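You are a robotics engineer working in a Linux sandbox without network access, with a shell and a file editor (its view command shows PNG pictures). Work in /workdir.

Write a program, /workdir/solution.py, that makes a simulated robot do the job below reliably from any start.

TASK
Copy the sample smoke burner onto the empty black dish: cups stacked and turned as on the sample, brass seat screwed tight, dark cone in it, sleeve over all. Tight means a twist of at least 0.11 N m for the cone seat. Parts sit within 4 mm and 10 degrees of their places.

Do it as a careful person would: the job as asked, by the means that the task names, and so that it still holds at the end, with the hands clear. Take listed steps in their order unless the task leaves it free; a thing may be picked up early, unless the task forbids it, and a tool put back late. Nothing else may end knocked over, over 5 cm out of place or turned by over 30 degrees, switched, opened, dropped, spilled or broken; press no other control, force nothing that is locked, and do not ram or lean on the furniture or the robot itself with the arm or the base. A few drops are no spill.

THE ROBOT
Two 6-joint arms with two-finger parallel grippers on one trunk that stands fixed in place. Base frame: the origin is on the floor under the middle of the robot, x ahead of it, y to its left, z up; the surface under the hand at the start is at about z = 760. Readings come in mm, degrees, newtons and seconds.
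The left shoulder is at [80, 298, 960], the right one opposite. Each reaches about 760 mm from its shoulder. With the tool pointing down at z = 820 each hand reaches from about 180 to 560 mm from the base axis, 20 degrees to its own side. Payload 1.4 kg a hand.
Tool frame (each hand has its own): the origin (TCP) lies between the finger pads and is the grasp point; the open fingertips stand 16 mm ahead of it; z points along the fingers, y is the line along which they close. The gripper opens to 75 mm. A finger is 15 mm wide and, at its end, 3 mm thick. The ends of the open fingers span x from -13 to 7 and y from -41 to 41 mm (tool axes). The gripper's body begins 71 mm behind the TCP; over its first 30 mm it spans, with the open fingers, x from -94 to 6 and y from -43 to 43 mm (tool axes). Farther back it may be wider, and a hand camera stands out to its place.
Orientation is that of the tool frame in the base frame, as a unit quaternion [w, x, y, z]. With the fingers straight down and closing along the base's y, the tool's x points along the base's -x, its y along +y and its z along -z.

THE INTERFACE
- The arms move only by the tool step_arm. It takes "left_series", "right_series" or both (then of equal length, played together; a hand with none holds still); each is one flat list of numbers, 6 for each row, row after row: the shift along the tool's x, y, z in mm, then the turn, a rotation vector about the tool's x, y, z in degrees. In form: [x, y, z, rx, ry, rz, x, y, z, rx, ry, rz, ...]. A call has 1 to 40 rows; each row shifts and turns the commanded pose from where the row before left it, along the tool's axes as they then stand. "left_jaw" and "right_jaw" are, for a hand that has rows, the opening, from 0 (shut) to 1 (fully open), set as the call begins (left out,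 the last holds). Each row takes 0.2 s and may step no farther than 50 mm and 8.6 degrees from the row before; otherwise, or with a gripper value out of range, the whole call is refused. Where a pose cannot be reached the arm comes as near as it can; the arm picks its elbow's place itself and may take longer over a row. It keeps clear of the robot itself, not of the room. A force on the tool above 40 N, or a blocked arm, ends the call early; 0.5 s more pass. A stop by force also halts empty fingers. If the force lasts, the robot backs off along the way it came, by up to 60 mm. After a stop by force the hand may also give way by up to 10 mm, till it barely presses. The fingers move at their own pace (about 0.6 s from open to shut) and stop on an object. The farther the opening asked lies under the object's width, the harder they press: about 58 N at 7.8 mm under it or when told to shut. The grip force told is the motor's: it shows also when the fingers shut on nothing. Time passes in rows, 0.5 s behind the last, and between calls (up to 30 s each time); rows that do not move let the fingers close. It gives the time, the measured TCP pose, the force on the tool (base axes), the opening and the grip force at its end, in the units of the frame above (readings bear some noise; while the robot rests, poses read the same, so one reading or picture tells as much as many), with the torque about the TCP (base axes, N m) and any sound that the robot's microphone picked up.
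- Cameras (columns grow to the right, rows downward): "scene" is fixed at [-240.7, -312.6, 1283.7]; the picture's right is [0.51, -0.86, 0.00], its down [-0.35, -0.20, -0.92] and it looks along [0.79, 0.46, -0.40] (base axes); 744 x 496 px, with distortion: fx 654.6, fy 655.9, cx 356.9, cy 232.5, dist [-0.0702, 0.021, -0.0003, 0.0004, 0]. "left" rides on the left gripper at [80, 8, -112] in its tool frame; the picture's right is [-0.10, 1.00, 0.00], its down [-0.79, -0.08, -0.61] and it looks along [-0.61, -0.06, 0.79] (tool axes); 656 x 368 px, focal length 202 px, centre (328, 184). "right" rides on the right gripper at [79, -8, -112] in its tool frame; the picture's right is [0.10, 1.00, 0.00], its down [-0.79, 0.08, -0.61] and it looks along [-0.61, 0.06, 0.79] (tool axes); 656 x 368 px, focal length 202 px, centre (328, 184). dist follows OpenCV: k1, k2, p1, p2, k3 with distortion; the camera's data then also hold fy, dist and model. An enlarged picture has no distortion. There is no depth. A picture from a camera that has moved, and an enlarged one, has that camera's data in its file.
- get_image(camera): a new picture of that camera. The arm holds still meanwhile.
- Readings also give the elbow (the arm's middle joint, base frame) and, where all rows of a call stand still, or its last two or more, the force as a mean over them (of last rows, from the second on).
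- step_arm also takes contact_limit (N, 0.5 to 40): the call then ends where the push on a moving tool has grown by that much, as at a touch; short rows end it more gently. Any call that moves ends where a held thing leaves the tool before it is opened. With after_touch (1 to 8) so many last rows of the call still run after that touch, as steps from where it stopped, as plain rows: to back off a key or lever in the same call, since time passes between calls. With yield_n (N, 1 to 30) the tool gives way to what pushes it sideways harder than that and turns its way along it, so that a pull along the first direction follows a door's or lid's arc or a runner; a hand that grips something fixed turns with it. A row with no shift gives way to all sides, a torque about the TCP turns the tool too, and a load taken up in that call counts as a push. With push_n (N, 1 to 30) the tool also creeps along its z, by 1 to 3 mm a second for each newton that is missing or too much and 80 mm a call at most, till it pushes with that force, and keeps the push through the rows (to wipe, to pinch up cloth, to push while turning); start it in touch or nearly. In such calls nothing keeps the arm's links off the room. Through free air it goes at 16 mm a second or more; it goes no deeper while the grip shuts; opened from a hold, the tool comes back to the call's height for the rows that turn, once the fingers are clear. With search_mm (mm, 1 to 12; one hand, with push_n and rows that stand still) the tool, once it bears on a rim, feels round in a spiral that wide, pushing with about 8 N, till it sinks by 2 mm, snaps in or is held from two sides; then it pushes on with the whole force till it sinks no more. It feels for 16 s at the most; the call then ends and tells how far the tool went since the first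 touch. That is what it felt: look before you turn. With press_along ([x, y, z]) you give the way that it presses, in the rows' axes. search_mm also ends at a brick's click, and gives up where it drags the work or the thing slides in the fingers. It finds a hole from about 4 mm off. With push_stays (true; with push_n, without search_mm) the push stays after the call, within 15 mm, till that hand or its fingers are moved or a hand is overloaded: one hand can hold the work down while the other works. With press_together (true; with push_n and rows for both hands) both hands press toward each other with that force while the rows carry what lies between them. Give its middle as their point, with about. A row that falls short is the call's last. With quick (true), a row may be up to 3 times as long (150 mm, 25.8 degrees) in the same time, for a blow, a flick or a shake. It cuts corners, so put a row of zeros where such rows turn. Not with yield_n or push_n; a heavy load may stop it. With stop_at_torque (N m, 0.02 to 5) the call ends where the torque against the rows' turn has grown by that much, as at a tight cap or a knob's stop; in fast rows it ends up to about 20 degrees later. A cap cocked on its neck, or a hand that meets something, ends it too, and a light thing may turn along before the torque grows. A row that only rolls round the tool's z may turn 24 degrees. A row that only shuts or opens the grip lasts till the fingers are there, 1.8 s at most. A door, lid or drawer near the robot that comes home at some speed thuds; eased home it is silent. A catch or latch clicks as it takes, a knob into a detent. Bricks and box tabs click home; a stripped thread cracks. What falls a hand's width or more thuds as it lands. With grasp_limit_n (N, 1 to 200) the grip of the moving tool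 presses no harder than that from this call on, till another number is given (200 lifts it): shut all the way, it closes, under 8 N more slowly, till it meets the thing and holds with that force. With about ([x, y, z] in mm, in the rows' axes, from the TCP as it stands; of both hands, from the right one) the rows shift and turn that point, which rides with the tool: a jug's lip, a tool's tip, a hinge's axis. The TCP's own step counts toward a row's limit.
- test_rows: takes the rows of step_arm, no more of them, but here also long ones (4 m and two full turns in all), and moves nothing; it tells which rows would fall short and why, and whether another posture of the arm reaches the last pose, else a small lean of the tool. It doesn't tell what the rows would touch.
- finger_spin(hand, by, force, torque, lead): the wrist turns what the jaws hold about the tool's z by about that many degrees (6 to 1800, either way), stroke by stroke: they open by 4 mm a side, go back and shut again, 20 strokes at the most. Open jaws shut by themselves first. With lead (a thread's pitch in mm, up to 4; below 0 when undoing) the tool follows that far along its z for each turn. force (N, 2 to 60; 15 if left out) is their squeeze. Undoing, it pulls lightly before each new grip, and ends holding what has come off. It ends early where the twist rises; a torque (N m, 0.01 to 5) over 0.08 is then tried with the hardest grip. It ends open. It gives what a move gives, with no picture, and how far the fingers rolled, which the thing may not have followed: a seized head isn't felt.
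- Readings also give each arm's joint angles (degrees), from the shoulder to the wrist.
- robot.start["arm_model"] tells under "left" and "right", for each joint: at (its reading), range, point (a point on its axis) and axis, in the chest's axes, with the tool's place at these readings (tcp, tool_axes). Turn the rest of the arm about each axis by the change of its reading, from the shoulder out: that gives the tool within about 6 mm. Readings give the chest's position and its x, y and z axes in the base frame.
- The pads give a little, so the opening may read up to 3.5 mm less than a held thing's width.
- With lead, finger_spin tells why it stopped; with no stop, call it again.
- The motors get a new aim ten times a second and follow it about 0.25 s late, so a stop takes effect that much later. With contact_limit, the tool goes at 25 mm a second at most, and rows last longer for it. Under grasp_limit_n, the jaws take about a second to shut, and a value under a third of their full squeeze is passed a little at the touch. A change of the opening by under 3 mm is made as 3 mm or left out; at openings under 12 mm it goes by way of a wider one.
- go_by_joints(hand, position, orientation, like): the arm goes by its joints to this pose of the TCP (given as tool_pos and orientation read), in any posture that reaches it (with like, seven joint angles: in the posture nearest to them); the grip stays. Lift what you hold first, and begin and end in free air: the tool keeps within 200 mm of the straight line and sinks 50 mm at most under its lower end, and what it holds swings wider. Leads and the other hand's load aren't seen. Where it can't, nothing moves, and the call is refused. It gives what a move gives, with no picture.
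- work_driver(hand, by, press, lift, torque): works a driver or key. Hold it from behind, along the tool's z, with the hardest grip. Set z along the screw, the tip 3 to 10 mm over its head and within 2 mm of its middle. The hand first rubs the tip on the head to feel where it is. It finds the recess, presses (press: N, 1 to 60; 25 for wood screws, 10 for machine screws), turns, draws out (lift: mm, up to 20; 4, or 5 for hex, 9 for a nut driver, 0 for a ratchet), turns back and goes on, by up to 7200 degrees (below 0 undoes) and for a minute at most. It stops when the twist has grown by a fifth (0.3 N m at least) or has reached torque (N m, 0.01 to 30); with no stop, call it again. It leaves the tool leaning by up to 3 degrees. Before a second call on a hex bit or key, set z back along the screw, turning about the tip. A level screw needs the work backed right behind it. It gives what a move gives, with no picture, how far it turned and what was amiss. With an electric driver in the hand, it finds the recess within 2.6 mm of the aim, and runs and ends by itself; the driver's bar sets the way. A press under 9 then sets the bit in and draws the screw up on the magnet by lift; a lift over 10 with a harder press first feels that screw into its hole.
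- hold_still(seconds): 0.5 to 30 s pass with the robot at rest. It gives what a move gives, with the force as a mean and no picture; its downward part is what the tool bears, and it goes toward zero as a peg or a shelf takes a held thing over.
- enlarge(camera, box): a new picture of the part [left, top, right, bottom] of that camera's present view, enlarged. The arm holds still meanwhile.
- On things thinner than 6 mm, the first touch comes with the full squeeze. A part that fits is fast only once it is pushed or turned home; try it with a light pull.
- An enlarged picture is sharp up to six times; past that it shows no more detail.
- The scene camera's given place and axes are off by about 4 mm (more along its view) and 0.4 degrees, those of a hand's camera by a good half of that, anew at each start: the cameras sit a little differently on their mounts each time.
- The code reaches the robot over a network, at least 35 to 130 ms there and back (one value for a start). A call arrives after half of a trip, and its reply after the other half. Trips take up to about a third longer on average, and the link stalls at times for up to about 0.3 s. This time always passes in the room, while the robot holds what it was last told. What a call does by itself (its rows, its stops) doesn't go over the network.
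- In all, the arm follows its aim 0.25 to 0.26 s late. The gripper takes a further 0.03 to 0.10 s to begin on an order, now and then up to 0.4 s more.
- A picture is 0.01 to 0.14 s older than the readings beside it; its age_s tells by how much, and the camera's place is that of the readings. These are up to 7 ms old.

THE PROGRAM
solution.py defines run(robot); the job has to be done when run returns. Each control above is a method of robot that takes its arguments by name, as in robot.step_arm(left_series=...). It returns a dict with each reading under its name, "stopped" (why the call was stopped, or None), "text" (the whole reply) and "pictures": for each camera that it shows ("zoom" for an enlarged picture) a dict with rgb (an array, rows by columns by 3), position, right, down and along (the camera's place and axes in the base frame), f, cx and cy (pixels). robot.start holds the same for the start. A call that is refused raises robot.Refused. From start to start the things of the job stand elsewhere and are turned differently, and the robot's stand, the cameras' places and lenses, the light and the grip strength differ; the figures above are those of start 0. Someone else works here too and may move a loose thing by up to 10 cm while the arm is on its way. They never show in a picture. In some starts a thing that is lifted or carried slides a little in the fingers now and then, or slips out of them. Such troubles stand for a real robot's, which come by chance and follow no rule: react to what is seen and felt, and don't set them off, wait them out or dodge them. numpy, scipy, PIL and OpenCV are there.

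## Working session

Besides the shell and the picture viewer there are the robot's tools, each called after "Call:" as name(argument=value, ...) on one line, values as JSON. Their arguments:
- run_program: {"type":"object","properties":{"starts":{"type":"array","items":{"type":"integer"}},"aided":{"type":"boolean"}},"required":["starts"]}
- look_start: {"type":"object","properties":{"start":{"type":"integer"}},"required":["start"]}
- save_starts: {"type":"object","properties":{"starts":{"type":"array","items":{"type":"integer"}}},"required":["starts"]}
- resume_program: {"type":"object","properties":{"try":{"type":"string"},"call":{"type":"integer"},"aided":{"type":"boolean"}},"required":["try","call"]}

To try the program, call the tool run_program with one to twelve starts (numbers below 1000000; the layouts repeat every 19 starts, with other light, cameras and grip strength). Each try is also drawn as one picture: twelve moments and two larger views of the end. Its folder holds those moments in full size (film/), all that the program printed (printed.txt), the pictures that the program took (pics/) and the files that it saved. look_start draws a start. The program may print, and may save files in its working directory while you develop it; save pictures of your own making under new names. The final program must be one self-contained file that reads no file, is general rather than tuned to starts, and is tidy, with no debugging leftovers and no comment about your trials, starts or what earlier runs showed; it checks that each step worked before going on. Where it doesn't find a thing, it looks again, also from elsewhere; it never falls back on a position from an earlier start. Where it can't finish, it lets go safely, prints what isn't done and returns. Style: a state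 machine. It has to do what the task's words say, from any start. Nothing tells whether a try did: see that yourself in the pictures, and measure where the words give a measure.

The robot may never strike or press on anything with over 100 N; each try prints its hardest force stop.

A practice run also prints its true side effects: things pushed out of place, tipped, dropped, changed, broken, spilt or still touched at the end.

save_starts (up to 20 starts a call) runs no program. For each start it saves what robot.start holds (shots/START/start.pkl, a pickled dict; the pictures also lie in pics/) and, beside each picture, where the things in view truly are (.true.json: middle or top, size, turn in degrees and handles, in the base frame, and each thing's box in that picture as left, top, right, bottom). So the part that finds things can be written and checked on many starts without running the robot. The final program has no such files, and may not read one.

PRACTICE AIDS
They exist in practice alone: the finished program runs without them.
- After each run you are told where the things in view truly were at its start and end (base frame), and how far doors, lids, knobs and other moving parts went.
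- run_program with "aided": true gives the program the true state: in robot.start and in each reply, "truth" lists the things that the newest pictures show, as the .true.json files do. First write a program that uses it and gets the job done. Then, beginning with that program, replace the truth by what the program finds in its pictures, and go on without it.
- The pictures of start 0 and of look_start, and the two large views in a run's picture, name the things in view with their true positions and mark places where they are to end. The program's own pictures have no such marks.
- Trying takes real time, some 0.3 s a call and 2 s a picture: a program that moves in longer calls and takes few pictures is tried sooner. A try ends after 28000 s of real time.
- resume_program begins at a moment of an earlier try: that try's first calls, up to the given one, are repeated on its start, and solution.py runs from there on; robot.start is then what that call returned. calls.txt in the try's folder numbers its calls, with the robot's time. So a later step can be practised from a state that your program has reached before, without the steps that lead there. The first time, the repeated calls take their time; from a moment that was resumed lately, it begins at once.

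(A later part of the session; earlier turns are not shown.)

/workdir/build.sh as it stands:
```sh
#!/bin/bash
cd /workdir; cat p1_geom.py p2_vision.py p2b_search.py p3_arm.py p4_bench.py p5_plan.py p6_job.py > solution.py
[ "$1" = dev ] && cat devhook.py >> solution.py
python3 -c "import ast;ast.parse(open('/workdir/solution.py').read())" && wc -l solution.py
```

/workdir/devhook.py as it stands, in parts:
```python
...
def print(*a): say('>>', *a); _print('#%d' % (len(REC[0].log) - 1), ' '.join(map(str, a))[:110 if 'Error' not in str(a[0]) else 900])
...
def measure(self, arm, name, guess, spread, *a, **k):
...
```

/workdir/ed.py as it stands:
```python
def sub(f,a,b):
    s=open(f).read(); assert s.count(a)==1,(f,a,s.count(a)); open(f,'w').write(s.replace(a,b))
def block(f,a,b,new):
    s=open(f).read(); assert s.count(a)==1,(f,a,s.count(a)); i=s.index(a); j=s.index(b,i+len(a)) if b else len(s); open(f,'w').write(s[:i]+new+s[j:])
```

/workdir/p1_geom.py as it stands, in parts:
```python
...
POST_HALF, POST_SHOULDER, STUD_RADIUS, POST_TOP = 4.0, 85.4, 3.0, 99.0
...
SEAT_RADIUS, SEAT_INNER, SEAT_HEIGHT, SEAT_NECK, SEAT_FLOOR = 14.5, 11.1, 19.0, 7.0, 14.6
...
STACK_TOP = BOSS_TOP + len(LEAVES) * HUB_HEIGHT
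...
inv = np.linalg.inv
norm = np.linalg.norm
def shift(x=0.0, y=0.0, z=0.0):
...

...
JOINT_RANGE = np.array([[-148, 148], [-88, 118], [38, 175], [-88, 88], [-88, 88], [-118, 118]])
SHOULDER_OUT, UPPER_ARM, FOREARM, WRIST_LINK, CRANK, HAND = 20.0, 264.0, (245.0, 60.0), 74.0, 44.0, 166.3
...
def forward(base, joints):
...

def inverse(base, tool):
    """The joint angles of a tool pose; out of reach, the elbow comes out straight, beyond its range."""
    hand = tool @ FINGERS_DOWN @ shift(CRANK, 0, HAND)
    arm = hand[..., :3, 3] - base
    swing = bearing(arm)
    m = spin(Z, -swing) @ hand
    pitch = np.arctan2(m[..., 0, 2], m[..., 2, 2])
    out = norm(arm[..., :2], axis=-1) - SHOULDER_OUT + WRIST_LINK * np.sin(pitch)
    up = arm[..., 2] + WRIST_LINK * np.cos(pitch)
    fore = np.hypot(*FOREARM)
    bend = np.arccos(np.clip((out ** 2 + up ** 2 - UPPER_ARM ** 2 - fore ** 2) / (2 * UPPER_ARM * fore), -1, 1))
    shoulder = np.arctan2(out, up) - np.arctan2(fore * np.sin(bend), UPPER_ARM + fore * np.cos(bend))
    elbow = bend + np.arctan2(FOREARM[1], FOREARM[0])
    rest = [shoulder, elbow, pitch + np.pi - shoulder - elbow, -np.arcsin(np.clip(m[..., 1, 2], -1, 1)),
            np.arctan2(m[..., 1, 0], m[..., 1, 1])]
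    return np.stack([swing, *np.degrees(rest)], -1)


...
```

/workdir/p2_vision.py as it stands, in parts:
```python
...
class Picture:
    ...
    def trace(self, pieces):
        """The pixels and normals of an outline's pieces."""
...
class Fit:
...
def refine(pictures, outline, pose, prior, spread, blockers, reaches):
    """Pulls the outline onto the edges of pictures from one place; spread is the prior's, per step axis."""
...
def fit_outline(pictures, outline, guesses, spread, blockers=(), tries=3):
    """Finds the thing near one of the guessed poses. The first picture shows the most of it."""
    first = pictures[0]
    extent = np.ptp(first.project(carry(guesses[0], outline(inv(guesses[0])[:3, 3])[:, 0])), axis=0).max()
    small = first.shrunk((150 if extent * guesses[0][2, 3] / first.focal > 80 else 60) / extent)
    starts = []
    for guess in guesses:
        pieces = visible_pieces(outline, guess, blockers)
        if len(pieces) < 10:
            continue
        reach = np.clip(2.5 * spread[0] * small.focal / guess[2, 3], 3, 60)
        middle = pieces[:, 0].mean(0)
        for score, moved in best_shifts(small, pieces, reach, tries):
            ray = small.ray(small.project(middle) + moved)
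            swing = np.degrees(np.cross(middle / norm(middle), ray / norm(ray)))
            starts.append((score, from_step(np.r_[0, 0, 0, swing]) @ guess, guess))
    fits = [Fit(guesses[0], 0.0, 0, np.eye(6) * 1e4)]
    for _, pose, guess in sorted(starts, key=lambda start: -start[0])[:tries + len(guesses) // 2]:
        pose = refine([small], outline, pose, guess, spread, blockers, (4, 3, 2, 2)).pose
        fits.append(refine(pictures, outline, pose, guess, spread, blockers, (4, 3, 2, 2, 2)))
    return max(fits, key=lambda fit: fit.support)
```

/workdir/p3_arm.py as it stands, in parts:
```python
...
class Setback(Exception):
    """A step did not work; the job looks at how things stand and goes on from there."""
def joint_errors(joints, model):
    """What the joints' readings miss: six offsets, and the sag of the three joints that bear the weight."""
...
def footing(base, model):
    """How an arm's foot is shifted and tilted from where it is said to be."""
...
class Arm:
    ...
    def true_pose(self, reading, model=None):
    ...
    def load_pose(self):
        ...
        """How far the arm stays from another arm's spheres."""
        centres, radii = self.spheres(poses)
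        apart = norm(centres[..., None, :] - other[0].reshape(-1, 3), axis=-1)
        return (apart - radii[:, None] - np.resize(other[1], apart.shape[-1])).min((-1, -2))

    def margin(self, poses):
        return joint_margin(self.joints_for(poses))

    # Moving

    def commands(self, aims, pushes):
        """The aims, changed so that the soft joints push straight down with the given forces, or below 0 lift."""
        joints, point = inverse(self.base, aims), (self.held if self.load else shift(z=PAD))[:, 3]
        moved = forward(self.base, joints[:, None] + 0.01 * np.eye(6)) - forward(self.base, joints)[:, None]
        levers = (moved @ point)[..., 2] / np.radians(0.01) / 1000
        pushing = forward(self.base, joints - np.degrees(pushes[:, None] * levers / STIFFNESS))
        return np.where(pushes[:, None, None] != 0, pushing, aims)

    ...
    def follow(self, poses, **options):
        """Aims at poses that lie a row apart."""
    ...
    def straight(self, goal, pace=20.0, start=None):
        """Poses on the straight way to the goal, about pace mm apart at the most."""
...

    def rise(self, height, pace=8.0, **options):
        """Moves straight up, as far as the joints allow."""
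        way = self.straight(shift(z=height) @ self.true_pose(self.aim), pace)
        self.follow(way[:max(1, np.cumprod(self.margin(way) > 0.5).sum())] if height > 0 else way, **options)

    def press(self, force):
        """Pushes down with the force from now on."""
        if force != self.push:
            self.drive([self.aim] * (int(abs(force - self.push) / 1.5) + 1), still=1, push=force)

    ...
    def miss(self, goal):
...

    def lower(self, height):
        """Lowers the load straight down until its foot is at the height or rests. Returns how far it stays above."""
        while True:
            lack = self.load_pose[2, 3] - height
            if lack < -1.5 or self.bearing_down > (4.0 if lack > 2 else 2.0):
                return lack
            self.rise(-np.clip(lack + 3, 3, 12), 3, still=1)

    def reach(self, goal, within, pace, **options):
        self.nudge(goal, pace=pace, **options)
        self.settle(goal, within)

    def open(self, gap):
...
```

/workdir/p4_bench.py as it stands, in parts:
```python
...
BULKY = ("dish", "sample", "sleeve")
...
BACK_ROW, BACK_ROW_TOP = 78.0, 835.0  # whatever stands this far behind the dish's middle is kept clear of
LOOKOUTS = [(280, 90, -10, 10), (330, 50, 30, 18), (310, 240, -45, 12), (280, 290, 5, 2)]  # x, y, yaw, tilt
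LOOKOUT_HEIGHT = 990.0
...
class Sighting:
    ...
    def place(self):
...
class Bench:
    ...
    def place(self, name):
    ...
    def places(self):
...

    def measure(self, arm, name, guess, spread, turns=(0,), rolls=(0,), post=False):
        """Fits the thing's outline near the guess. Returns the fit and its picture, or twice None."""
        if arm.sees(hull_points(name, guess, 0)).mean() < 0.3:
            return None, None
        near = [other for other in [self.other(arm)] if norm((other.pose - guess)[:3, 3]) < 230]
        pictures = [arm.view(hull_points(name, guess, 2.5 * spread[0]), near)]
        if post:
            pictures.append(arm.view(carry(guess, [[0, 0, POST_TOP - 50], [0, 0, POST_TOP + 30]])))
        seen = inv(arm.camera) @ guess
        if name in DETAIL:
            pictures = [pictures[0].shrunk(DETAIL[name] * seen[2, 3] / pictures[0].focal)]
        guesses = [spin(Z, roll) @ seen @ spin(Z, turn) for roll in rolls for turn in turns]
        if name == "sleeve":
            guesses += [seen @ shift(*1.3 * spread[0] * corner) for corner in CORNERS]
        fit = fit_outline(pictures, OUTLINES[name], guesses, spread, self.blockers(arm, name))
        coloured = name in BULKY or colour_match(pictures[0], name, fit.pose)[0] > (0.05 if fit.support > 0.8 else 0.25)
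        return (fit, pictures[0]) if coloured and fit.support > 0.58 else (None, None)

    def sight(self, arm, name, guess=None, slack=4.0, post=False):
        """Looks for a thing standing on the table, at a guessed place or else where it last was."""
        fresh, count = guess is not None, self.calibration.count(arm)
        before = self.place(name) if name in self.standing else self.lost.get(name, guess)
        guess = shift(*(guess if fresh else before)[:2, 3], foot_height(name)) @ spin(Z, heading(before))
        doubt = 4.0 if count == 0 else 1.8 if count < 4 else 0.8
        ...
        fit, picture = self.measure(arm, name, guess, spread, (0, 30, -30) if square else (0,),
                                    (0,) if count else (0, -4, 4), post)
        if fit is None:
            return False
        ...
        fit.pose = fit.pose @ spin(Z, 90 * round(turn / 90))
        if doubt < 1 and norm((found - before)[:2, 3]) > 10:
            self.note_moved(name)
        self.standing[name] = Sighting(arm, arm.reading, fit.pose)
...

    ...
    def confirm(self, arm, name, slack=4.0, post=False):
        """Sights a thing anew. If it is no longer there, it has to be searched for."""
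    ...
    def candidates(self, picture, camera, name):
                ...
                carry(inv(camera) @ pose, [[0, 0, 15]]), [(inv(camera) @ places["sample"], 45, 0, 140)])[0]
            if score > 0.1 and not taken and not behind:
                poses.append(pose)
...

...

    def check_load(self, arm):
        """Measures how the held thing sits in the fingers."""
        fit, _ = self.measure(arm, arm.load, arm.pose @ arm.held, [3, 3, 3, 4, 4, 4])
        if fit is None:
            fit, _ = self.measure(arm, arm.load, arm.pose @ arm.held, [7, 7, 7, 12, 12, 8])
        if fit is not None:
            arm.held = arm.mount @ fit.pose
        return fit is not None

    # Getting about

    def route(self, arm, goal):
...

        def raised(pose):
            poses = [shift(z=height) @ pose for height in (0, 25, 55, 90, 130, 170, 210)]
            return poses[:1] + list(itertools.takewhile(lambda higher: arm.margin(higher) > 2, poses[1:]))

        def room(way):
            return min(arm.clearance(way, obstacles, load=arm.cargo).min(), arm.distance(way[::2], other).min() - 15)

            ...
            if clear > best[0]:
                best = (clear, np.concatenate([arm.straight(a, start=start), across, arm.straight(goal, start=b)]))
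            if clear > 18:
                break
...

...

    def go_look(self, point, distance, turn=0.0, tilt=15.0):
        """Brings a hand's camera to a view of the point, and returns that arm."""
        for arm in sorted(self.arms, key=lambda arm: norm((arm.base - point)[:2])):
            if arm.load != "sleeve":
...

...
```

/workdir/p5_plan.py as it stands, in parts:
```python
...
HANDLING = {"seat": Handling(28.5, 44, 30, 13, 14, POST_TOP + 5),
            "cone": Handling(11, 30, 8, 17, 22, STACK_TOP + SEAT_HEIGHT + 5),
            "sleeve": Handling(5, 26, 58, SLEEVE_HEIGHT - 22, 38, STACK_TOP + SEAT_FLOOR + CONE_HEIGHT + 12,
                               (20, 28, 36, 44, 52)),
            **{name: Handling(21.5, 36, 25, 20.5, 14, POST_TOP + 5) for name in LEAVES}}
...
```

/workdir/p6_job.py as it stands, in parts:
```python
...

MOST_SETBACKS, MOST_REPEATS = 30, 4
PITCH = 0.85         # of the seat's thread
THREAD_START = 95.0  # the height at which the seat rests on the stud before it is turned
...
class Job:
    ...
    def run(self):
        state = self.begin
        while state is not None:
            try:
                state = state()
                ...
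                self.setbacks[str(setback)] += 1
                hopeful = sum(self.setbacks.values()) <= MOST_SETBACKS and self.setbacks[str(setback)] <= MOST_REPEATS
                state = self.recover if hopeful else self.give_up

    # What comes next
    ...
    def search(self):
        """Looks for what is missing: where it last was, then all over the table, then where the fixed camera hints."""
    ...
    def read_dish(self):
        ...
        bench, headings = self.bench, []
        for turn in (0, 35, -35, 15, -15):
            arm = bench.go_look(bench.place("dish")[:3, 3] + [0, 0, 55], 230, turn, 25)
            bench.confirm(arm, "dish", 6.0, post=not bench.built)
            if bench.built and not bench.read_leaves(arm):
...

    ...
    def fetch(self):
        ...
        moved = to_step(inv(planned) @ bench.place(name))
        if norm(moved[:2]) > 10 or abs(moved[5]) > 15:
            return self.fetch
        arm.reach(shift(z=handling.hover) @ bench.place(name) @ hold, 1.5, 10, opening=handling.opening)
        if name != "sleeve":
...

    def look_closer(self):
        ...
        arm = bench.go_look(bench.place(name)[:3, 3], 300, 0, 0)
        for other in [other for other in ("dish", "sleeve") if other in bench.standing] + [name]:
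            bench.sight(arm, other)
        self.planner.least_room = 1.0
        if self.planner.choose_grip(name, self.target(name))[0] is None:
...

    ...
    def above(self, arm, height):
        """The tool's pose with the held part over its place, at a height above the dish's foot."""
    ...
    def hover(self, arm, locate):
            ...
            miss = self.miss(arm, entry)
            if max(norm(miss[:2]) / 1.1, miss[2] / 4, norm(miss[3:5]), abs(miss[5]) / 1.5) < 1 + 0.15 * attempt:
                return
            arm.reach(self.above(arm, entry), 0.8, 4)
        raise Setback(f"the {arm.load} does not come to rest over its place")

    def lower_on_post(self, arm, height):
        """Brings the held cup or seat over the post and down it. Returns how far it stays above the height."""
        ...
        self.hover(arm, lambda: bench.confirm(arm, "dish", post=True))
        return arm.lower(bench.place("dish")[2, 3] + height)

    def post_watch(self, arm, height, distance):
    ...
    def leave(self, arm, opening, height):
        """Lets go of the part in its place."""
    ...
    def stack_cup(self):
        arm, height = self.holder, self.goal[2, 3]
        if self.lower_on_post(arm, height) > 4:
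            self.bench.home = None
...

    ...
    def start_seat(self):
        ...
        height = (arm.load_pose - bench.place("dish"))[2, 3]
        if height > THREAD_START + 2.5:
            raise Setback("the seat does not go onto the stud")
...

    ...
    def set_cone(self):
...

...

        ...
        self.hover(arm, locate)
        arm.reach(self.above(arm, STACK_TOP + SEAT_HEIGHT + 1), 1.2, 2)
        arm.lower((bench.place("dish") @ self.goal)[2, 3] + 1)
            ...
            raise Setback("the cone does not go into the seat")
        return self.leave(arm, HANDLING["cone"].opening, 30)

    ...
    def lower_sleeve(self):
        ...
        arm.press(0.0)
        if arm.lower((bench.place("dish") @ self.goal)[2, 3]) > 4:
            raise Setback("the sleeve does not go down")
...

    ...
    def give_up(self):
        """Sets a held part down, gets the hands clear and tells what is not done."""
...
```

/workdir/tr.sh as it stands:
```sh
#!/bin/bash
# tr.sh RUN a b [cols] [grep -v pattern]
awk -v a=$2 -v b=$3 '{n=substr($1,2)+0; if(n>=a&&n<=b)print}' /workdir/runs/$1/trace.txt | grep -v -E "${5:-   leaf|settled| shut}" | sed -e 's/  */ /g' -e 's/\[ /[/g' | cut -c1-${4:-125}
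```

```bash
cd /workdir && python3 - <<'E'
from ed import *
f='p1_geom.py'
sub(f,'''def inverse(base, tool):
    """The joint angles of a tool pose; out of reach, the elbow comes out straight, beyond its range."""
''','''def inverse(base, tool, least_elbow=0.0):
    """The joint angles of a tool pose; out of reach, the elbow comes out straight, beyond its range."""
''')
sub(f,'''    fore = np.hypot(*FOREARM)
    bend = np.arccos(np.clip((out ** 2 + up ** 2 - UPPER_ARM ** 2 - fore ** 2) / (2 * UPPER_ARM * fore), -1, 1))
    shoulder = np.arctan2(out, up) - np.arctan2(fore * np.sin(bend), UPPER_ARM + fore * np.cos(bend))
    elbow = bend + np.arctan2(FOREARM[1], FOREARM[0])
''','''    fore, kink = np.hypot(*FOREARM), np.arctan2(FOREARM[1], FOREARM[0])
    bend = np.arccos(np.clip((out ** 2 + up ** 2 - UPPER_ARM ** 2 - fore ** 2) / (2 * UPPER_ARM * fore), -1, 1))
    bend = np.maximum(bend, np.radians(least_elbow) - kink)
    shoulder = np.arctan2(out, up) - np.arctan2(fore * np.sin(bend), UPPER_ARM + fore * np.cos(bend))
    elbow = bend + kink
''')
f='p2_vision.py'
sub(f,'''    fits = [Fit(guesses[0], 0.0, 0, np.eye(6) * 1e4)]
''','''    fits = [refine(pictures, outline, guesses[0], guesses[0], spread, blockers, (3, 2, 2, 2))]
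''')
f='p3_arm.py'
sub(f,'''    # Moving
''','''    def attainable(self, poses):
        """The poses, or where the joints do not reach them, poses nearby."""
        joints = inverse(self.base, inv(footing(self.base, self.model)) @ poses, JOINT_RANGE[2, 0] + 4)
        errors = joint_errors(joints, self.model)
        joints = np.clip(joints - errors, *(JOINT_RANGE + [2.5, -2.5]).T) + errors
        return footing(self.base, self.model) @ forward(self.base, joints)

    # Moving
''')
block(f,'    def rise(self','    def press(','''    def rise(self, height, pace=8.0, **options):
        """Moves up, as straight as the joints allow."""
        self.follow(self.attainable(self.straight(shift(z=height) @ self.true_pose(self.aim), pace)), **options)

''')
block(f,'    def lower(self','    def reach(','''    def lower(self, height, centre=None, stride=12.0):
        """Lowers the load until its foot is at the height or rests, and returns how far it stays above.

        The joints stick and slip, so on the way it is steered back to the centre, also while it bears on an edge."""
        centre, steered, rests = self.load_pose[:2, 3] if centre is None else centre, np.zeros(2), 0
        for _ in range(60):
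            lack, aside = self.load_pose[2, 3] - height, centre - self.load_pose[:2, 3]
            resting = self.bearing_down > (4.0 if lack > 1.2 else 2.0)
            rests = (rests + 1) * resting
            if lack < -1.5 or resting and (lack < 1.2 or rests > 5 or norm(aside) < 0.5):
                break
            steer = np.clip(steered + 0.6 * aside, -7, 7) - steered
            drop = 0 if resting else np.clip(lack + 3, 3, stride) / (3 if norm(aside) > 1.3 else 1)
            self.follow(self.straight(shift(*steer, -drop) @ self.true_pose(self.aim), 3), still=1)
            steered += steer
        return lack

''')
f='p4_bench.py'
sub(f,'''    def measure(self, arm, name, guess, spread, turns=(0,), rolls=(0,), post=False):''','''    def measure(self, arm, name, guess, spread, turns=(0,), rolls=(0,), post=False, least=0.58):''')
sub(f,'if coloured and fit.support > 0.58 else','if coloured and fit.support > least else')
sub(f,'''(0,) if count else (0, -4, 4), post)''','''(0,) if count else (0, -4, 4), post, 0.58 if count else 0.7)''')
sub(f,'''        if doubt < 1 and norm((found - before)[:2, 3]) > 10:
''','''        same_eye = name not in self.standing or self.standing[name].arm is arm
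        if doubt < 1 and norm((found - before)[:2, 3]) > (9 if same_eye else 18):
''')
sub(f,'''            if score > 0.1 and not taken and not behind:''','''            stock = "dish" in places and name not in BULKY and x > places["dish"][0, 3] + STOCK_ROW
            if score > 0.1 and not (taken or behind or stock):''')
sub(f,'''LOOKOUTS = [''','''STOCK_ROW = 110.0                     # and from this far behind it on stand other cones
LOOKOUTS = [''')
block(f,'    def check_load(self','    # Getting about','''    def check_load(self, arm):
        """Measures how the held thing sits in the fingers. If it has not slid, fainter edges will do."""
        for spread, least in ([3, 3, 3, 4, 4, 4], 0.58), ([7, 7, 7, 12, 12, 8], 0.58), ([0.2, 0.2, 0.2, 1, 1, 1], 0.42):
            fit, _ = self.measure(arm, arm.load, arm.pose @ arm.held, spread, least=least)
            if fit is not None:
                arm.held = arm.mount @ fit.pose
                return True
        return False

''')
block(f,'        def raised(pose):','        def room(way)','''        def raised(pose):
            return [pose, *arm.attainable(shift(z=[25, 55, 90, 130, 170, 210]) @ pose)]

''')
sub(f,'''                best = (clear, np.concatenate([arm.straight(a, start=start), across, arm.straight(goal, start=b)]))
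''','''                up, down = arm.attainable(arm.straight(a, start=start)), arm.attainable(arm.straight(goal, start=b))
                best = (clear, np.concatenate([up, across, down]))
''')
f='p6_job.py'
sub(f,'MOST_SETBACKS, MOST_REPEATS = 30, 4','MOST_STATES, MOST_SETBACKS, MOST_REPEATS = 300, 30, 4')
sub(f,'''        state = self.begin
        while state is not None:
            try:''','''        state = self.begin
        for _ in range(MOST_STATES):
            try:''')
sub(f,'''                hopeful = sum(self.setbacks.values()) <= MOST_SETBACKS and self.setbacks[str(setback)] <= MOST_REPEATS
                state = self.recover if hopeful else self.give_up
''','''                if sum(self.setbacks.values()) > MOST_SETBACKS or self.setbacks[str(setback)] > MOST_REPEATS:
                    break
                state = self.recover
            if state is None:
                return
        self.give_up()
''')
sub(f,'''        if norm(moved[:2]) > 10 or abs(moved[5]) > 15:
            return self.fetch
''','''        if norm(moved[:2]) > 12 or abs(moved[5]) > 15:
            raise Setback(f"the {name} has been moved")
''')
sub(f,'''        for other in [other for other in ("dish", "sleeve") if other in bench.standing] + [name]:
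            bench.sight(arm, other)
''','''        for other in {"dish", "sleeve"} & set(bench.standing):
            bench.sight(arm, other)
        bench.confirm(arm, name)
''')
sub(f,'''            if max(norm(miss[:2]) / 1.1, miss[2] / 4, norm(miss[3:5]), abs(miss[5]) / 1.5) < 1 + 0.15 * attempt:
                return
            arm.reach(self.above(arm, entry), 0.8, 4)
''','''            if max(norm(miss[:2]) / 2, miss[2] / 7, norm(miss[3:5]), abs(miss[5]) / 1.5) < 1 + 0.15 * attempt:
                return
            arm.reach(self.above(arm, entry + 2), 1.3, 4)
''')
sub(f,'''        return arm.lower(bench.place("dish")[2, 3] + height)
''','''        *centre, foot = bench.place("dish")[:3, 3]
        lack = arm.lower(foot + max(height, POST_SHOULDER - 4), centre, 3)
        return lack if lack > 3 or height > POST_SHOULDER else arm.lower(foot + height, centre)
''')
sub(f,'''        if self.lower_on_post(arm, height) > 4:''','''        if self.lower_on_post(arm, height) > 3:''')
sub(f,'''        if height > THREAD_START + 2.5:''','''        if height > THREAD_START + 1.2 or norm((arm.load_pose - bench.place("dish"))[:2, 3]) > 2:''')
block(f,'''        arm.reach(self.above(arm, STACK_TOP + SEAT_HEIGHT + 1), 1.2, 2)''','''        return self.leave(arm, HANDLING["cone"]''','''        *centre, floor = (bench.place("dish") @ self.goal)[:3, 3]
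        if arm.lower(floor + 2.5, centre, 3) > 0.5:
            raise Setback("the cone does not go into the seat")
''')
sub(f,'''        if arm.lower((bench.place("dish") @ self.goal)[2, 3]) > 4:''','''        *centre, floor = (bench.place("dish") @ self.goal)[:3, 3]
        if arm.lower(floor, centre, 3) > 4:''')
E
grep -n "def read_dish" -A17 p6_job.py >/dev/null; sed -i 's/hook(Arm, .lower., lambda s, out, h:/hook(Arm, "lower", lambda s, out, h, *a:/' devhook.py; grep -n '"lower"' devhook.py
```

```text
57:hook(Arm, "lower", lambda s, out, h, *a: say('lower %.1f' % out, s.load_pose[:3, 3], 'down %.1f' % s.bearing_down))
```

```bash
cd /workdir && python3 - <<'E'
from ed import *
f='p4_bench.py'
sub(f,'''    def go_look(self, point, distance, turn=0.0, tilt=15.0):
        """Brings a hand's camera to a view of the point, and returns that arm."""
        for arm in sorted(self.arms, key=lambda arm: norm((arm.base - point)[:2])):''','''    def go_look(self, point, distance, turn=0.0, tilt=15.0, preferred=None):
        """Brings a hand's camera to a view of the point, and returns that arm."""
        for arm in sorted(self.arms, key=lambda arm: (arm is not preferred, norm((arm.base - point)[:2]))):''')
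f='p6_job.py'
sub(f,'''        for turn in (0, 35, -35, 15, -15):
            arm = bench.go_look(bench.place("dish")[:3, 3] + [0, 0, 55], 230, turn, 25)
''','''        for turn, preferred in zip((0, 0, 35, -35, -20, 20), itertools.cycle(bench.arms)):
            arm = bench.go_look(bench.place("dish")[:3, 3] + [0, 0, 55], 230, turn, 25, preferred)
''')
E
./build.sh dev && python3 t12.py | cut -c1-170 | head -4; cat > res.py <<'E'
#!/usr/bin/env python3
# res.py NNN: setbacks per run
import sys,glob,re
for d in sorted(glob.glob(f'runs/{sys.argv[1]}_start*'),key=lambda d:int(d.split('start')[1])):
    t=open(d+'/trace.txt').read(); print(d[5:], re.search(r'real (\d+)',t).group(0), [l.split()[2] for l in t.split('\n') if ' lower ' in l])
E
```

```text
2072 solution.py
 0 | gree l  53 t20 | teal l  51 t28 | pink l  52 t20 | seat l  47 t20 [l t12 120] | cone l  50 t28 | slee r  43 t52 0s
 1 | gree r -70 t36 ->rl 49 | teal l  50 t28 | pink l  52 t28 | seat l  45 t28 [l t36 100] | cone l  49 t28 | slee r  42 t52 2s
 2 | gree r  54 t20 | teal r  52 t20 | pink r  51 t12 | seat r  39 t43 [r t20 120] | cone l  45 t43 | slee r  51 t28 0s
 3 | gree r  52 t20 | teal l  51 t28 | pink r  52 t20 | seat r  47 t20 [r t28 120] | cone r  50 t20 | slee r  48 t36 0s
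```

Call:
run_program(starts=[4,5,7,9,12,16,17,18])

```text
start 4: the program ran to its end; ended at 551 s after 423 calls; force stops 0; side effects: none; picture: runs/017_start4/film.png
truly, at the start (base frame, mm): burner dish middle [500.0, -2.0, 809.0], turned -90.0 degrees; large leaf cup middle [383.0, -143.0, 772.0], turned -47.0 degrees; medium leaf cup middle [365.0, 167.0, 772.0], turned 12.0 degrees; small leaf cup middle [383.0, 31.0, 772.0], turned -39.0 degrees; backflow cone middle [362.0, 91.0, 776.0], turned -145.0 degrees; wind sleeve middle [503.0, -186.0, 830.0], turned 88.0 degrees; cone seat middle [381.0, -37.0, 769.0], turned -105.0 degrees; sample burner middle [508.0, 170.0, 846.0], turned -89.0 degrees
truly, at the end (base frame, mm): burner dish middle [455.0, 24.0, 809.0], turned -95.0 degrees; large leaf cup middle [453.0, 4.0, 790.0], turned -95.0 degrees; medium leaf cup middle [351.0, 228.0, 772.0], turned 179.0 degrees; small leaf cup middle [368.0, 34.0, 772.0], turned -51.0 degrees; backflow cone middle [362.0, 91.0, 776.0], turned -145.0 degrees; wind sleeve middle [503.0, -186.0, 830.0], turned 88.0 degrees; cone seat middle [381.0, -37.0, 769.0], turned -105.0 degrees; sample burner middle [508.0, 170.0, 846.0], turned -89.0 degrees; incense cone middle [629.0, -256.0, 783.0], turned -150.0 degrees; incense cone middle [630.0, -237.0, 783.0], turned -110.0 degrees
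truly, parts that move: ink pad lid turns from 0 (shut) to 170 (open) degrees: -0 at the start, -0 to -0 on the way, -0 at the end
#191 stack_cup: the teal cup does not slide down the post
#247 stack_cup: the teal cup does not slide down the post
#302 stack_cup: the teal cup does not slide down the post
#362 stack_cup: the teal cup does not slide down the post
#412 stack_cup: the teal cup does not slide down the post
#423 not done: the sleeve is not in its place; the teal cup is not in its place; the pink cup is not in its place;

start 5: the program ran to its end; ended at 801 s after 568 calls; force stops 0; side effects: none; picture: runs/017_start5/film.png
truly, at the start (base frame, mm): burner dish middle [540.0, -118.0, 809.0], turned -95.0 degrees; large leaf cup middle [421.0, -187.0, 772.0], turned -178.0 degrees; medium leaf cup middle [417.0, 67.0, 772.0], turned -41.0 degrees; small leaf cup middle [419.0, -95.0, 772.0], turned 168.0 degrees; backflow cone middle [437.0, -21.0, 776.0], turned 143.0 degrees; wind sleeve middle [547.0, -306.0, 830.0], turned 81.0 degrees; cone seat middle [432.0, -265.0, 769.0], turned -153.0 degrees; incense cone middle [684.0, -298.0, 783.0], turned -30.0 degrees; incense cone middle [682.0, -318.0, 783.0], turned -70.0 degrees; sample burner middle [555.0, 65.0, 846.0], turned -79.0 degrees; incense cone middle [680.0, -337.0, 783.0], turned -110.0 degrees
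truly, at the end (base frame, mm): burner dish middle [540.0, -119.0, 809.0], turned -95.0 degrees; large leaf cup middle [540.0, -139.0, 790.0], turned -91.0 degrees; medium leaf cup middle [522.0, -117.0, 814.0], turned 176.0 degrees; small leaf cup middle [540.0, -104.0, 838.0], turned 86.0 degrees; backflow cone middle [539.0, -119.0, 880.0], turned 120.0 degrees; wind sleeve middle [538.0, -119.0, 838.0], turned 92.0 degrees; cone seat middle [540.0, -119.0, 859.0], turned 177.0 degrees
truly, parts that move: ink pad lid turns from 0 (shut) to 170 (open) degrees: -0 at the start, -0 to -0 on the way, -0 at the end
#469 twist on the seat (N m): 0.02 0.08 0.12 0.10 0.12 0.13 0.14 0.13 0.20 0.20
#568 the burner is built

start 7: the program ran to its end; ended at 849 s after 576 calls; force stops 0; side effects: none; picture: runs/017_start7/film.png
truly, at the start (base frame, mm): burner dish middle [436.0, -39.0, 809.0], turned -92.0 degrees; large leaf cup middle [321.0, -56.0, 772.0], turned -84.0 degrees; medium leaf cup middle [340.0, 145.0, 772.0], turned -177.0 degrees; small leaf cup middle [316.0, 21.0, 772.0], turned -90.0 degrees; backflow cone middle [266.0, 66.0, 776.0], turned -125.0 degrees; wind sleeve middle [423.0, -214.0, 830.0], turned -58.0 degrees; cone seat middle [329.0, 79.0, 769.0], turned 90.0 degrees; sample burner middle [494.0, 167.0, 846.0], turned -92.0 degrees; incense cone middle [579.0, -256.0, 783.0], turned -150.0 degrees; incense cone middle [632.0, -482.0, 782.0], turned 30.0 degrees; incense cone middle [635.0, -503.0, 778.0], turned -112.0 degrees; incense cone middle [580.0, -237.0, 783.0], turned -110.0 degrees; incense cone middle [598.0, -258.0, 783.0], turned 50.0 degrees; incense cone middle [639.0, -523.0,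 776.0], turned 80.0 degrees; tub lid middle [610.0, -230.0, 817.0], turned 85.0 degrees; incense cone middle [650.0, -484.0, 782.0], turned -28.0 degrees
truly, at the end (base frame, mm): burner dish middle [437.0, -39.0, 809.0], turned -91.0 degrees; large leaf cup middle [436.0, -59.0, 790.0], turned -92.0 degrees; medium leaf cup middle [419.0, -39.0, 814.0], turned 179.0 degrees; small leaf cup middle [437.0, -26.0, 838.0], turned 88.0 degrees; backflow cone middle [437.0, -39.0, 880.0], turned -96.0 degrees; wind sleeve middle [435.0, -39.0, 838.0], turned -29.0 degrees; cone seat middle [437.0, -39.0, 859.0], turned 111.0 degrees; sample burner middle [494.0, 167.0, 846.0], turned -92.0 degrees; incense cone middle [579.0, -256.0, 783.0], turned -150.0 degrees; incense cone middle [580.0, -237.0, 783.0], turned -110.0 degrees; tub lid middle [610.0, -230.0, 817.0], turned 85.0 degrees; incense cone middle [598.0, -258.0, 783.0], turned 50.0 degrees; incense cone middle [582.0, -218.0, 783.0], turned -70.0 degrees; incense cone middle [600.0, -239.0, 783.0], turned 90.0 degrees; incense cone middle [584.0, -198.0, 783.0], turned -30.0 degrees; packed tub middle [610.0, -230.0, 789.0], turned 85.0 degrees
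truly, parts that move: ink pad lid turns from 0 (shut) to 170 (open) degrees: -0 at the start, -0 to -0 on the way, -0 at the end
#473 twist on the seat (N m): -0.01 0.10 0.14 0.07 0.21 0.18
#576 the burner is built

start 9: the program ran to its end; ended at 766 s after 531 calls; force stops 0; side effects: none; picture: runs/017_start9/film.png
truly, at the start (base frame, mm): burner dish middle [381.0, 112.0, 809.0], turned -92.0 degrees; large leaf cup middle [252.0, 54.0, 772.0], turned 8.0 degrees; medium leaf cup middle [271.0, 296.0, 772.0], turned -118.0 degrees; small leaf cup middle [271.0, 206.0, 772.0], turned 65.0 degrees; backflow cone middle [203.0, 187.0, 776.0], turned -42.0 degrees; wind sleeve middle [379.0, -117.0, 830.0], turned -2.0 degrees; cone seat middle [287.0, -7.0, 769.0], turned -15.0 degrees; incense cone middle [528.0, -156.0, 783.0], turned -150.0 degrees; incense cone middle [582.0, -383.0, 782.0], turned 30.0 degrees; incense cone middle [548.0, -158.0, 783.0], turned 50.0 degrees; incense cone middle [530.0, -137.0, 783.0], turned -110.0 degrees; incense cone middle [584.0, -403.0, 778.0], turned -112.0 degrees; incense cone middle [600.0, -384.0, 782.0], turned -28.0 degrees; tub lid middle [560.0, -130.0, 817.0], turned 85.0 degrees; incense cone middle [567.0, -160.0, 783.0], turned -110.0 degrees; incense cone middle [549.0, -139.0, 783.0], turned 90.0 degrees
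truly, at the end (base frame, mm): burner dish middle [382.0, 112.0, 809.0], turned -95.0 degrees; large leaf cup middle [381.0, 92.0, 790.0], turned -94.0 degrees; medium leaf cup middle [365.0, 114.0, 814.0], turned 173.0 degrees; small leaf cup middle [383.0, 126.0, 838.0], turned 85.0 degrees; backflow cone middle [203.0, 187.0, 776.0], turned -42.0 degrees; wind sleeve middle [379.0, -117.0, 830.0], turned -2.0 degrees; cone seat middle [382.0, 112.0, 859.0], turned 26.0 degrees; sample burner middle [447.0, 271.0, 846.0], turned -95.0 degrees; incense cone middle [582.0, -383.0, 782.0], turned 30.0 degrees; incense cone middle [584.0, -403.0, 778.0], turned -112.0 degrees; incense cone middle [589.0, -423.0, 776.0], turned 80.0 degrees; incense cone middle [589.0, -444.0, 778.0], turned -111.0 degrees; incense cone middle [600.0, -384.0, 782.0], turned -28.0 degrees; incense cone middle [604.0, -402.0, 781.0], turned 45.0 degrees; incense cone middle [594.0, -464.0, 776.0], turned -44.0 degrees; incense cone middle [528.0, -156.0, 783.0], turned -150.0 degrees
truly, parts that move: ink pad lid turns from 0 (shut) to 170 (open) degrees: -0 at the start, -0 to -0 on the way, -0 at the end
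#487 twist on the seat (N m): 0.08 0.08 0.12 0.16 0.09 0.14 0.15 0.24 0.15 0.21 0.21
#494 fetch: the cone is not where it was
#501 fetch: the cone is not where it was
#508 fetch: the cone is not where it was
#517 fetch: the cone is not where it was
#528 fetch: the cone is not where it was
#531 not done: the sleeve is not in its place; the cone is not in its place

start 12: the program ran to its end; ended at 1170 s after 700 calls; force stops 0; side effects: none; picture: runs/017_start12/film.png
truly, at the start (base frame, mm): burner dish middle [449.0, 1.0, 809.0], turned -89.0 degrees; large leaf cup middle [318.0, -121.0, 772.0], turned 10.0 degrees; medium leaf cup middle [293.0, 143.0, 772.0], turned -68.0 degrees; small leaf cup middle [301.0, 20.0, 772.0], turned -124.0 degrees; backflow cone middle [329.0, -50.0, 776.0], turned -132.0 degrees; wind sleeve middle [446.0, -167.0, 830.0], turned 98.0 degrees; cone seat middle [310.0, -231.0, 769.0], turned -168.0 degrees; sample burner middle [485.0, 157.0, 846.0], turned -89.0 degrees; incense cone middle [584.0, -198.0, 783.0], turned -30.0 degrees; incense cone middle [582.0, -218.0, 783.0], turned -70.0 degrees; tub lid middle [610.0, -230.0, 817.0], turned 85.0 degrees; incense cone middle [580.0, -237.0, 783.0], turned -110.0 degrees; incense cone middle [579.0, -256.0, 783.0], turned -150.0 degrees; incense cone middle [603.0, -200.0, 783.0], turned 170.0 degrees; reject bowl middle [605.0, -50.0, 794.0], turned 90.0 degrees; incense cone middle [601.0, -219.0, 783.0], turned 130.0 degrees
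truly, at the end (base frame, mm): burner dish middle [451.0, 1.0, 809.0], turned -90.0 degrees; large leaf cup middle [451.0, -19.0, 790.0], turned -90.0 degrees; medium leaf cup middle [434.0, 1.0, 814.0], turned 179.0 degrees; small leaf cup middle [451.0, 15.0, 838.0], turned 89.0 degrees; backflow cone middle [451.0, 0.0, 880.0], turned -133.0 degrees; wind sleeve middle [450.0, 0.0, 838.0], turned 118.0 degrees; cone seat middle [451.0, 1.0, 859.0], turned -157.0 degrees; sample burner middle [485.0, 157.0, 846.0], turned -89.0 degrees; incense cone middle [579.0, -256.0, 783.0], turned -150.0 degrees; incense cone middle [580.0, -237.0, 783.0], turned -110.0 degrees; tub lid middle [610.0, -230.0, 817.0], turned 85.0 degrees; incense cone middle [598.0, -258.0, 783.0], turned 50.0 degrees; incense cone middle [582.0, -218.0, 783.0], turned -70.0 degrees; incense cone middle [600.0, -239.0, 783.0], turned 90.0 degrees; incense cone middle [584.0, -198.0, 783.0], turned -30.0 degrees; packed tub middle [610.0, -230.0, 789.0], turned 85.0 degrees
truly, parts that move: ink pad lid turns from 0 (shut) to 170 (open) degrees: -0 at the start, -0 to -0 on the way, -0 at the end
#94 read_sample: the sample is not where it was
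#115 read_sample: the sample is not where it was
#125 read_sample: the sample is not where it was
#144 read_dish: the dish is not where it was
#219 stack_cup: the dish is not where it was
#247 stack_cup: the dish is not where it was
#275 stack_cup: the dish is not where it was
#609 twist on the seat (N m): 0.04 0.02 0.11 0.09 0.10 0.18 0.16 0.13 0.14 0.24 0.24
#700 the burner is built

start 16: the program ran to its end; ended at 819 s after 545 calls; force stops 0; side effects: none; picture: runs/017_start16/film.png
truly, at the start (base frame, mm): burner dish middle [400.0, -52.0, 809.0], turned -90.0 degrees; large leaf cup middle [226.0, -125.0, 772.0], turned -88.0 degrees; medium leaf cup middle [280.0, 118.0, 772.0], turned -126.0 degrees; small leaf cup middle [277.0, -42.0, 772.0], turned -90.0 degrees; backflow cone middle [266.0, 20.0, 776.0], turned -143.0 degrees; wind sleeve middle [330.0, -201.0, 830.0], turned -89.0 degrees; cone seat middle [356.0, -297.0, 769.0], turned -83.0 degrees; sample burner middle [414.0, 106.0, 846.0], turned -86.0 degrees; tub lid middle [560.0, -280.0, 817.0], turned 85.0 degrees; incense cone middle [534.0, -248.0, 783.0], turned -30.0 degrees; incense cone middle [532.0, -268.0, 783.0], turned -70.0 degrees; incense cone middle [530.0, -287.0, 783.0], turned -110.0 degrees; incense cone middle [528.0, -306.0, 783.0], turned -150.0 degrees; incense cone middle [553.0, -250.0, 783.0], turned 170.0 degrees; incense cone middle [551.0, -269.0, 783.0], turned 130.0 degrees; incense cone middle [549.0, -289.0, 783.0], turned 90.0 degrees
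truly, at the end (base frame, mm): burner dish middle [400.0, -54.0, 809.0], turned -90.0 degrees; large leaf cup middle [399.0, -74.0, 790.0], turned -91.0 degrees; medium leaf cup middle [383.0, -54.0, 814.0], turned -178.0 degrees; small leaf cup middle [400.0, -40.0, 838.0], turned 89.0 degrees; backflow cone middle [399.0, -54.0, 880.0], turned -172.0 degrees; wind sleeve middle [398.0, -54.0, 838.0], turned -56.0 degrees; cone seat middle [400.0, -54.0, 859.0], turned -153.0 degrees; incense cone middle [528.0, -306.0, 783.0], turned -150.0 degrees; incense cone middle [530.0, -287.0, 783.0], turned -110.0 degrees; tub lid middle [560.0, -280.0, 817.0], turned 85.0 degrees; incense cone middle [532.0, -268.0, 783.0], turned -70.0 degrees; incense cone middle [548.0, -308.0, 783.0], turned 50.0 degrees; incense cone middle [549.0, -289.0, 783.0], turned 90.0 degrees; sample burner middle [414.0, 106.0, 846.0], turned -86.0 degrees; incense cone middle [534.0, -248.0, 783.0], turned -30.0 degrees; packed tub middle [560.0, -280.0, 789.0], turned 85.0 degrees
truly, parts that move: ink pad lid turns from 0 (shut) to 170 (open) degrees: -0 at the start, -0 to -0 on the way, -0 at the end
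#461 twist on the seat (N m): 0.05 0.11 0.15 0.10 0.18 0.33
#545 the burner is built

start 17: the program ran to its end; ended at 485 s after 602 calls; force stops 0; side effects: none; picture: runs/017_start17/film.png
truly, at the start (base frame, mm): burner dish middle [430.0, 43.0, 809.0], turned -86.0 degrees; large leaf cup middle [300.0, -46.0, 772.0], turned -74.0 degrees; medium leaf cup middle [337.0, 225.0, 772.0], turned 33.0 degrees; small leaf cup middle [289.0, 84.0, 772.0], turned -96.0 degrees; backflow cone middle [457.0, -63.0, 776.0], turned 53.0 degrees; wind sleeve middle [458.0, -194.0, 830.0], turned -178.0 degrees; cone seat middle [346.0, -243.0, 769.0], turned -146.0 degrees; sample burner middle [458.0, 217.0, 846.0], turned -92.0 degrees; tub lid middle [610.0, -180.0, 817.0], turned 85.0 degrees; incense cone middle [582.0, -168.0, 783.0], turned -70.0 degrees; incense cone middle [584.0, -148.0, 783.0], turned -30.0 degrees; incense cone middle [580.0, -187.0, 783.0], turned -110.0 degrees; incense cone middle [579.0, -206.0, 783.0], turned -150.0 degrees; incense cone middle [601.0, -169.0, 783.0], turned 130.0 degrees; incense cone middle [603.0, -150.0, 783.0], turned 170.0 degrees; incense cone middle [600.0, -189.0, 783.0], turned 90.0 degrees
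truly, at the end (base frame, mm): burner dish middle [430.0, 43.0, 809.0], turned -86.0 degrees; large leaf cup middle [383.0, 73.0, 780.0], turned -154.0 degrees; medium leaf cup middle [337.0, 225.0, 772.0], turned 33.0 degrees; small leaf cup middle [289.0, 84.0, 772.0], turned -96.0 degrees; backflow cone middle [457.0, -63.0, 776.0], turned 53.0 degrees; wind sleeve middle [436.0, -282.0, 830.0], turned -178.0 degrees; cone seat middle [346.0, -243.0, 769.0], turned -146.0 degrees; sample burner middle [458.0, 217.0, 846.0], turned -92.0 degrees; incense cone middle [579.0, -206.0, 783.0], turned -150.0 degrees; incense cone middle [580.0, -187.0, 783.0], turned -110.0 degrees; incense cone middle [632.0, -432.0, 782.0], turned 30.0 degrees; incense cone middle [598.0, -208.0, 783.0], turned 50.0 degrees; tub lid middle [610.0, -180.0, 817.0], turned 85.0 degrees; incense cone middle [582.0, -168.0, 783.0], turned -70.0 degrees; incense cone middle [600.0, -189.0, 783.0], turned 90.0 degrees; incense cone middle [617.0, -210.0, 783.0], turned -110.0 degrees
truly, parts that move: ink pad lid turns from 0 (shut) to 170 (open) degrees: -0 at the start, -0 to -0 on the way, -0 at the end
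#86 stack_cup: the right arm stopped early (stopped in row 11 (right hand): the held thing left the tool; the comm
#104 check_part: the green cup is not on the dish
#204 search: cannot find the green cup
#301 search: cannot find the green cup
#401 search: cannot find the green cup
#500 search: cannot find the green cup
#599 search: cannot find the green cup
#602 not done: the sleeve is not in its place; the green cup is not in its place; the teal cup is not in its place;

start 18: the program ran to its end; ended at 128 s after 128 calls; force stops 0; side effects: none; picture: runs/017_start18/film.png
truly, at the start (base frame, mm): burner dish middle [435.0, 86.0, 809.0], turned -100.0 degrees; large leaf cup middle [309.0, -125.0, 772.0], turned 118.0 degrees; medium leaf cup middle [264.0, 195.0, 772.0], turned 37.0 degrees; small leaf cup middle [323.0, 30.0, 772.0], turned 86.0 degrees; backflow cone middle [291.0, 330.0, 776.0], turned -151.0 degrees; wind sleeve middle [453.0, -157.0, 830.0], turned -159.0 degrees; cone seat middle [353.0, -34.0, 769.0], turned -179.0 degrees; incense cone middle [578.0, -156.0, 783.0], turned -150.0 degrees; sample burner middle [454.0, 274.0, 846.0], turned -96.0 degrees; incense cone middle [580.0, -137.0, 783.0], turned -110.0 degrees; incense cone middle [598.0, -158.0, 783.0], turned 50.0 degrees; incense cone middle [632.0, -383.0, 782.0], turned 30.0 degrees; tub lid middle [610.0, -130.0, 817.0], turned 85.0 degrees; incense cone middle [599.0, -139.0, 783.0], turned 90.0 degrees; incense cone middle [582.0, -118.0, 783.0], turned -70.0 degrees; incense cone middle [617.0, -160.0, 783.0], turned -110.0 degrees
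truly, at the end (base frame, mm): burner dish middle [435.0, 86.0, 809.0], turned -100.0 degrees; large leaf cup middle [309.0, -125.0, 772.0], turned 118.0 degrees; medium leaf cup middle [264.0, 195.0, 772.0], turned 37.0 degrees; small leaf cup middle [323.0, 30.0, 772.0], turned 86.0 degrees; backflow cone middle [291.0, 330.0, 776.0], turned -151.0 degrees; wind sleeve middle [453.0, -157.0, 830.0], turned -159.0 degrees; cone seat middle [353.0, -34.0, 769.0], turned -179.0 degrees; sample burner middle [454.0, 274.0, 846.0], turned -96.0 degrees; incense cone middle [632.0, -383.0, 782.0], turned 30.0 degrees; incense cone middle [634.0, -403.0, 778.0], turned -112.0 degrees; incense cone middle [639.0, -423.0, 776.0], turned 80.0 degrees; incense cone middle [639.0, -444.0, 778.0], turned -111.0 degrees; incense cone middle [650.0, -384.0, 782.0], turned -28.0 degrees; incense cone middle [578.0, -156.0, 783.0], turned -150.0 degrees; incense cone middle [644.0, -464.0, 776.0], turned -44.0 degrees; incense cone middle [654.0, -402.0, 781.0], turned 45.0 degrees
truly, parts that move: ink pad lid turns from 0 (shut) to 170 (open) degrees: -0 at the start, -0 to -0 on the way, -0 at the end
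#79 read_sample: the sample is not where it was
#92 read_sample: the sample is not where it was
#105 read_sample: the sample is not where it was
#118 read_sample: the sample is not where it was
#125 read_sample: the sample is not where it was
#128 not done: the sleeve is not in its place; the green cup is not in its place; the teal cup is not in its place;
```

```bash
cd /workdir; python3 res.py 017 | cut -c1-150; ./tr.sh 017_start4 128 215 130 | grep -vE "held$|==" | cut -c1-125; python3 t21.py 017_start4 165 192 left | sed -e 's/  */ /g' -e 's/\[ /[/g' | awk '{print $1,$2,$17,$18,$19,$20,$21,$22,$23,$24,$25,$26,$27}'
```

```text
017_start4 real 780 ['-3.7', '-1.0', '0.6', '-3.0', '29.2', '-2.4', '20.8', '-2.7', '23.8', '-1.9', '24.9', '-0.2', '39.3', '-2.6']
017_start5 real 1252 ['-4.1', '-1.1', '-4.8', '-1.2', '-2.8', '-0.3', '-0.5', '-1.9', '-1.9']
017_start7 real 1289 ['-5.7', '0.2', '-4.8', '-0.5', '-2.6', '0.2', '-0.0', '-2.8', '-1.5']
017_start9 real 1132 ['-2.7', '-1.1', '-2.4', '1.0', '-3.5', '-0.9', '-0.6']
017_start12 real 1647 ['-5.5', '0.0', '-3.2', '-1.2', '-2.2', '0.2', '-0.5', '-3.6', '-1.6']
017_start16 real 1260 ['-4.2', '-0.4', '-2.6', '-0.2', '-1.5', '-0.4', '-0.2', '-3.0', '-1.8']
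017_start17 real 733 []
017_start18 real 188 []
#136 spot [348.2 164.3 760.0] 100.0
#141 lower 0.6 [349.5 164.5 759.6] down 3.3
#143 grip teal cup left tilt 28
#145 l teal cup OK sup 0.75 n82 col 0.57 d [-0.0 0.8 1.7 0.9] at [348.8 164.4 761.7] h 101 lean 0.5 
#149 l teal cup OK sup 0.74 n82 col 0.61 d [-0.5 0.1 0.5 0.3] at [348.7 163.9 760.5] h 101 lean 0.7 
#161 l dish OK sup 0.92 n146 col 0.33 d [0.5 0.4 0.5 0.2] at [501.0 -0.9 760.5] h -1 lean 0.2 
#161 miss@104 [-0.7 2.0 12.8 0.3 -0.6 -1.7]
#167 l dish OK sup 0.93 n125 col 0.22 d [-0.1 0.3 0.6 -0.5] at [500.6 -0.8 760.6] h -1 lean 0.1 
#167 miss@104 [-2.2 -0.0 0.6 -0.1 0.8 -1.3]
#180 lower -3.0 [502.2 -1.3 838.8] down -1.0
#191 lower 29.2 [502.2 -1.5 831.2] down 4.2
#191 >> stack_cup: the teal cup does not slide down the post
#196 l dish OK sup 0.98 n91 col 0.00 d [-5.5 3.2 0.3 0.0] at [495.2 2.5 760.3] h -1 lean 0.1 
#200 r dish OK sup 0.97 n187 col 0.68 d [-2.4 0.0 -0.0 2.6] at [493.5 2.4 760.0] h -5 lean 0.1 
#206 l dish OK sup 0.98 n126 col 0.25 d [1.3 -0.9 0.5 -0.3] at [495.3 1.3 760.5] h -4 lean 0.1 
#206 miss@104 [0.9 -0.8 5.3 -0.3 -1.5 0.2]
#210 l dish OK sup 0.94 n124 col 0.23 d [-0.2 -0.1 0.2 -0.1] at [495.6 0.9 760.2] h -4 lean 0.2 
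#210 miss@104 [-0.1 -0.4 2.7 0.3 -0.2 0.0]
168 2 lag [-0.05 -0.97 0.64 -0.5 -0.04 -0.11] dp [-0.6 0.2 -0.7]
169 2 ] lag [-0.07 -1. 0.76 -0.62 0.13 -0.12] dp [-1.3 -0.3
170 3 lag [-0.01 -0.74 0.1 -0.14 0.04 -0.15] dp [-1. 0.2 -3.8]
171 3 ] lag [0.01 -0.74 0.58 -0.47 0.06 -0.16] dp [0.6 -0.7
172 3 lag [0.07 -0.73 0.76 -0.46 -0.12 -0.28] dp [0.4 -0.2 -1.9]
173 3 lag [0.04 -0.9 0.67 -0.29 -0.04 -0.27] dp [-0.4 0.6 -4.8]
174 3 0.01] lag [0.08 -0.85 0.8 -0.37 -0.12 -0.28] dp [-0.1 -0.1
175 3 -0.05] lag [0.03 -0.75 0.51 -0.02 -0.07 -0.23] dp [0.1 0.3
176 3 lag [0.01 -0.67 0.36 0.21 -0.02 -0.19] dp [0. 0. -2.8]
177 3 lag [0.04 -0.85 0.75 0.16 -0.26 -0.14] dp [0.9 -0.3 -2.5]
178 2 lag [-0.03 -0.9 0.9 0.21 -0.23 -0.18] dp [0. 0.1 -0.5]
179 2 lag [-0.05 -0.96 1.03 0.32 -0.16 -0.03] dp [-0.2 -0.2 -0.7]
180 2 -0.02] lag [-0.08 -1.15 1.17 0.39 -0.15 -0.01] dp [0.1 0.2
181 3 lag [-0.06 -0.97 1.07 0.63 -0.13 -0.1 ] dp [-0.5 -0.5
182 3 0.04] lag [-0.06 -0.79 0.88 1.01 -0.26 -0.15] dp [0.1 0.3
183 3 lag [-0.06 -0.48 1.11 0.79 -0.19 -0.11] dp [-0.4 -0.1 -0.3]
184 3 0.1 ] lag [-0.04 -0.45 1.79 0.19 -0.29 -0.21] dp [0.1
185 3 lag [-0.06 0.09 1.5 0.51 -0.25 -0.14] dp [-0.2 0.1 -0.4]
186 3 -0. ] lag [-0.08 0.66 1.18 0.82 -0.34 -0.13] dp [0.
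187 2 lag [-0.14 0.65 1.12 1.13 -0.19 -0.07] dp [-0.2 -0.1 -0.1]
188 2 lag [-0.14 0.42 1.49 0.99 -0.19 -0.08] dp [-0.1 -0.1 -0.1]
189 2 lag [-0.11 0.33 1.63 0.93 -0.2 -0.11] dp [0.1 0.1 -0.1]
190 2 lag [-0.06 0.26 1.75 0.86 -0.22 -0.15] dp [0. 0. 0.]
191 2 lag [-0.03 0.18 1.87 0.82 -0.23 -0.18] dp [0.1 0.1 -0.1]
192 2 lag [-0.02 0.2 1.84 0.83 -0.23 -0.19] dp [-0.1 0. 0.
```

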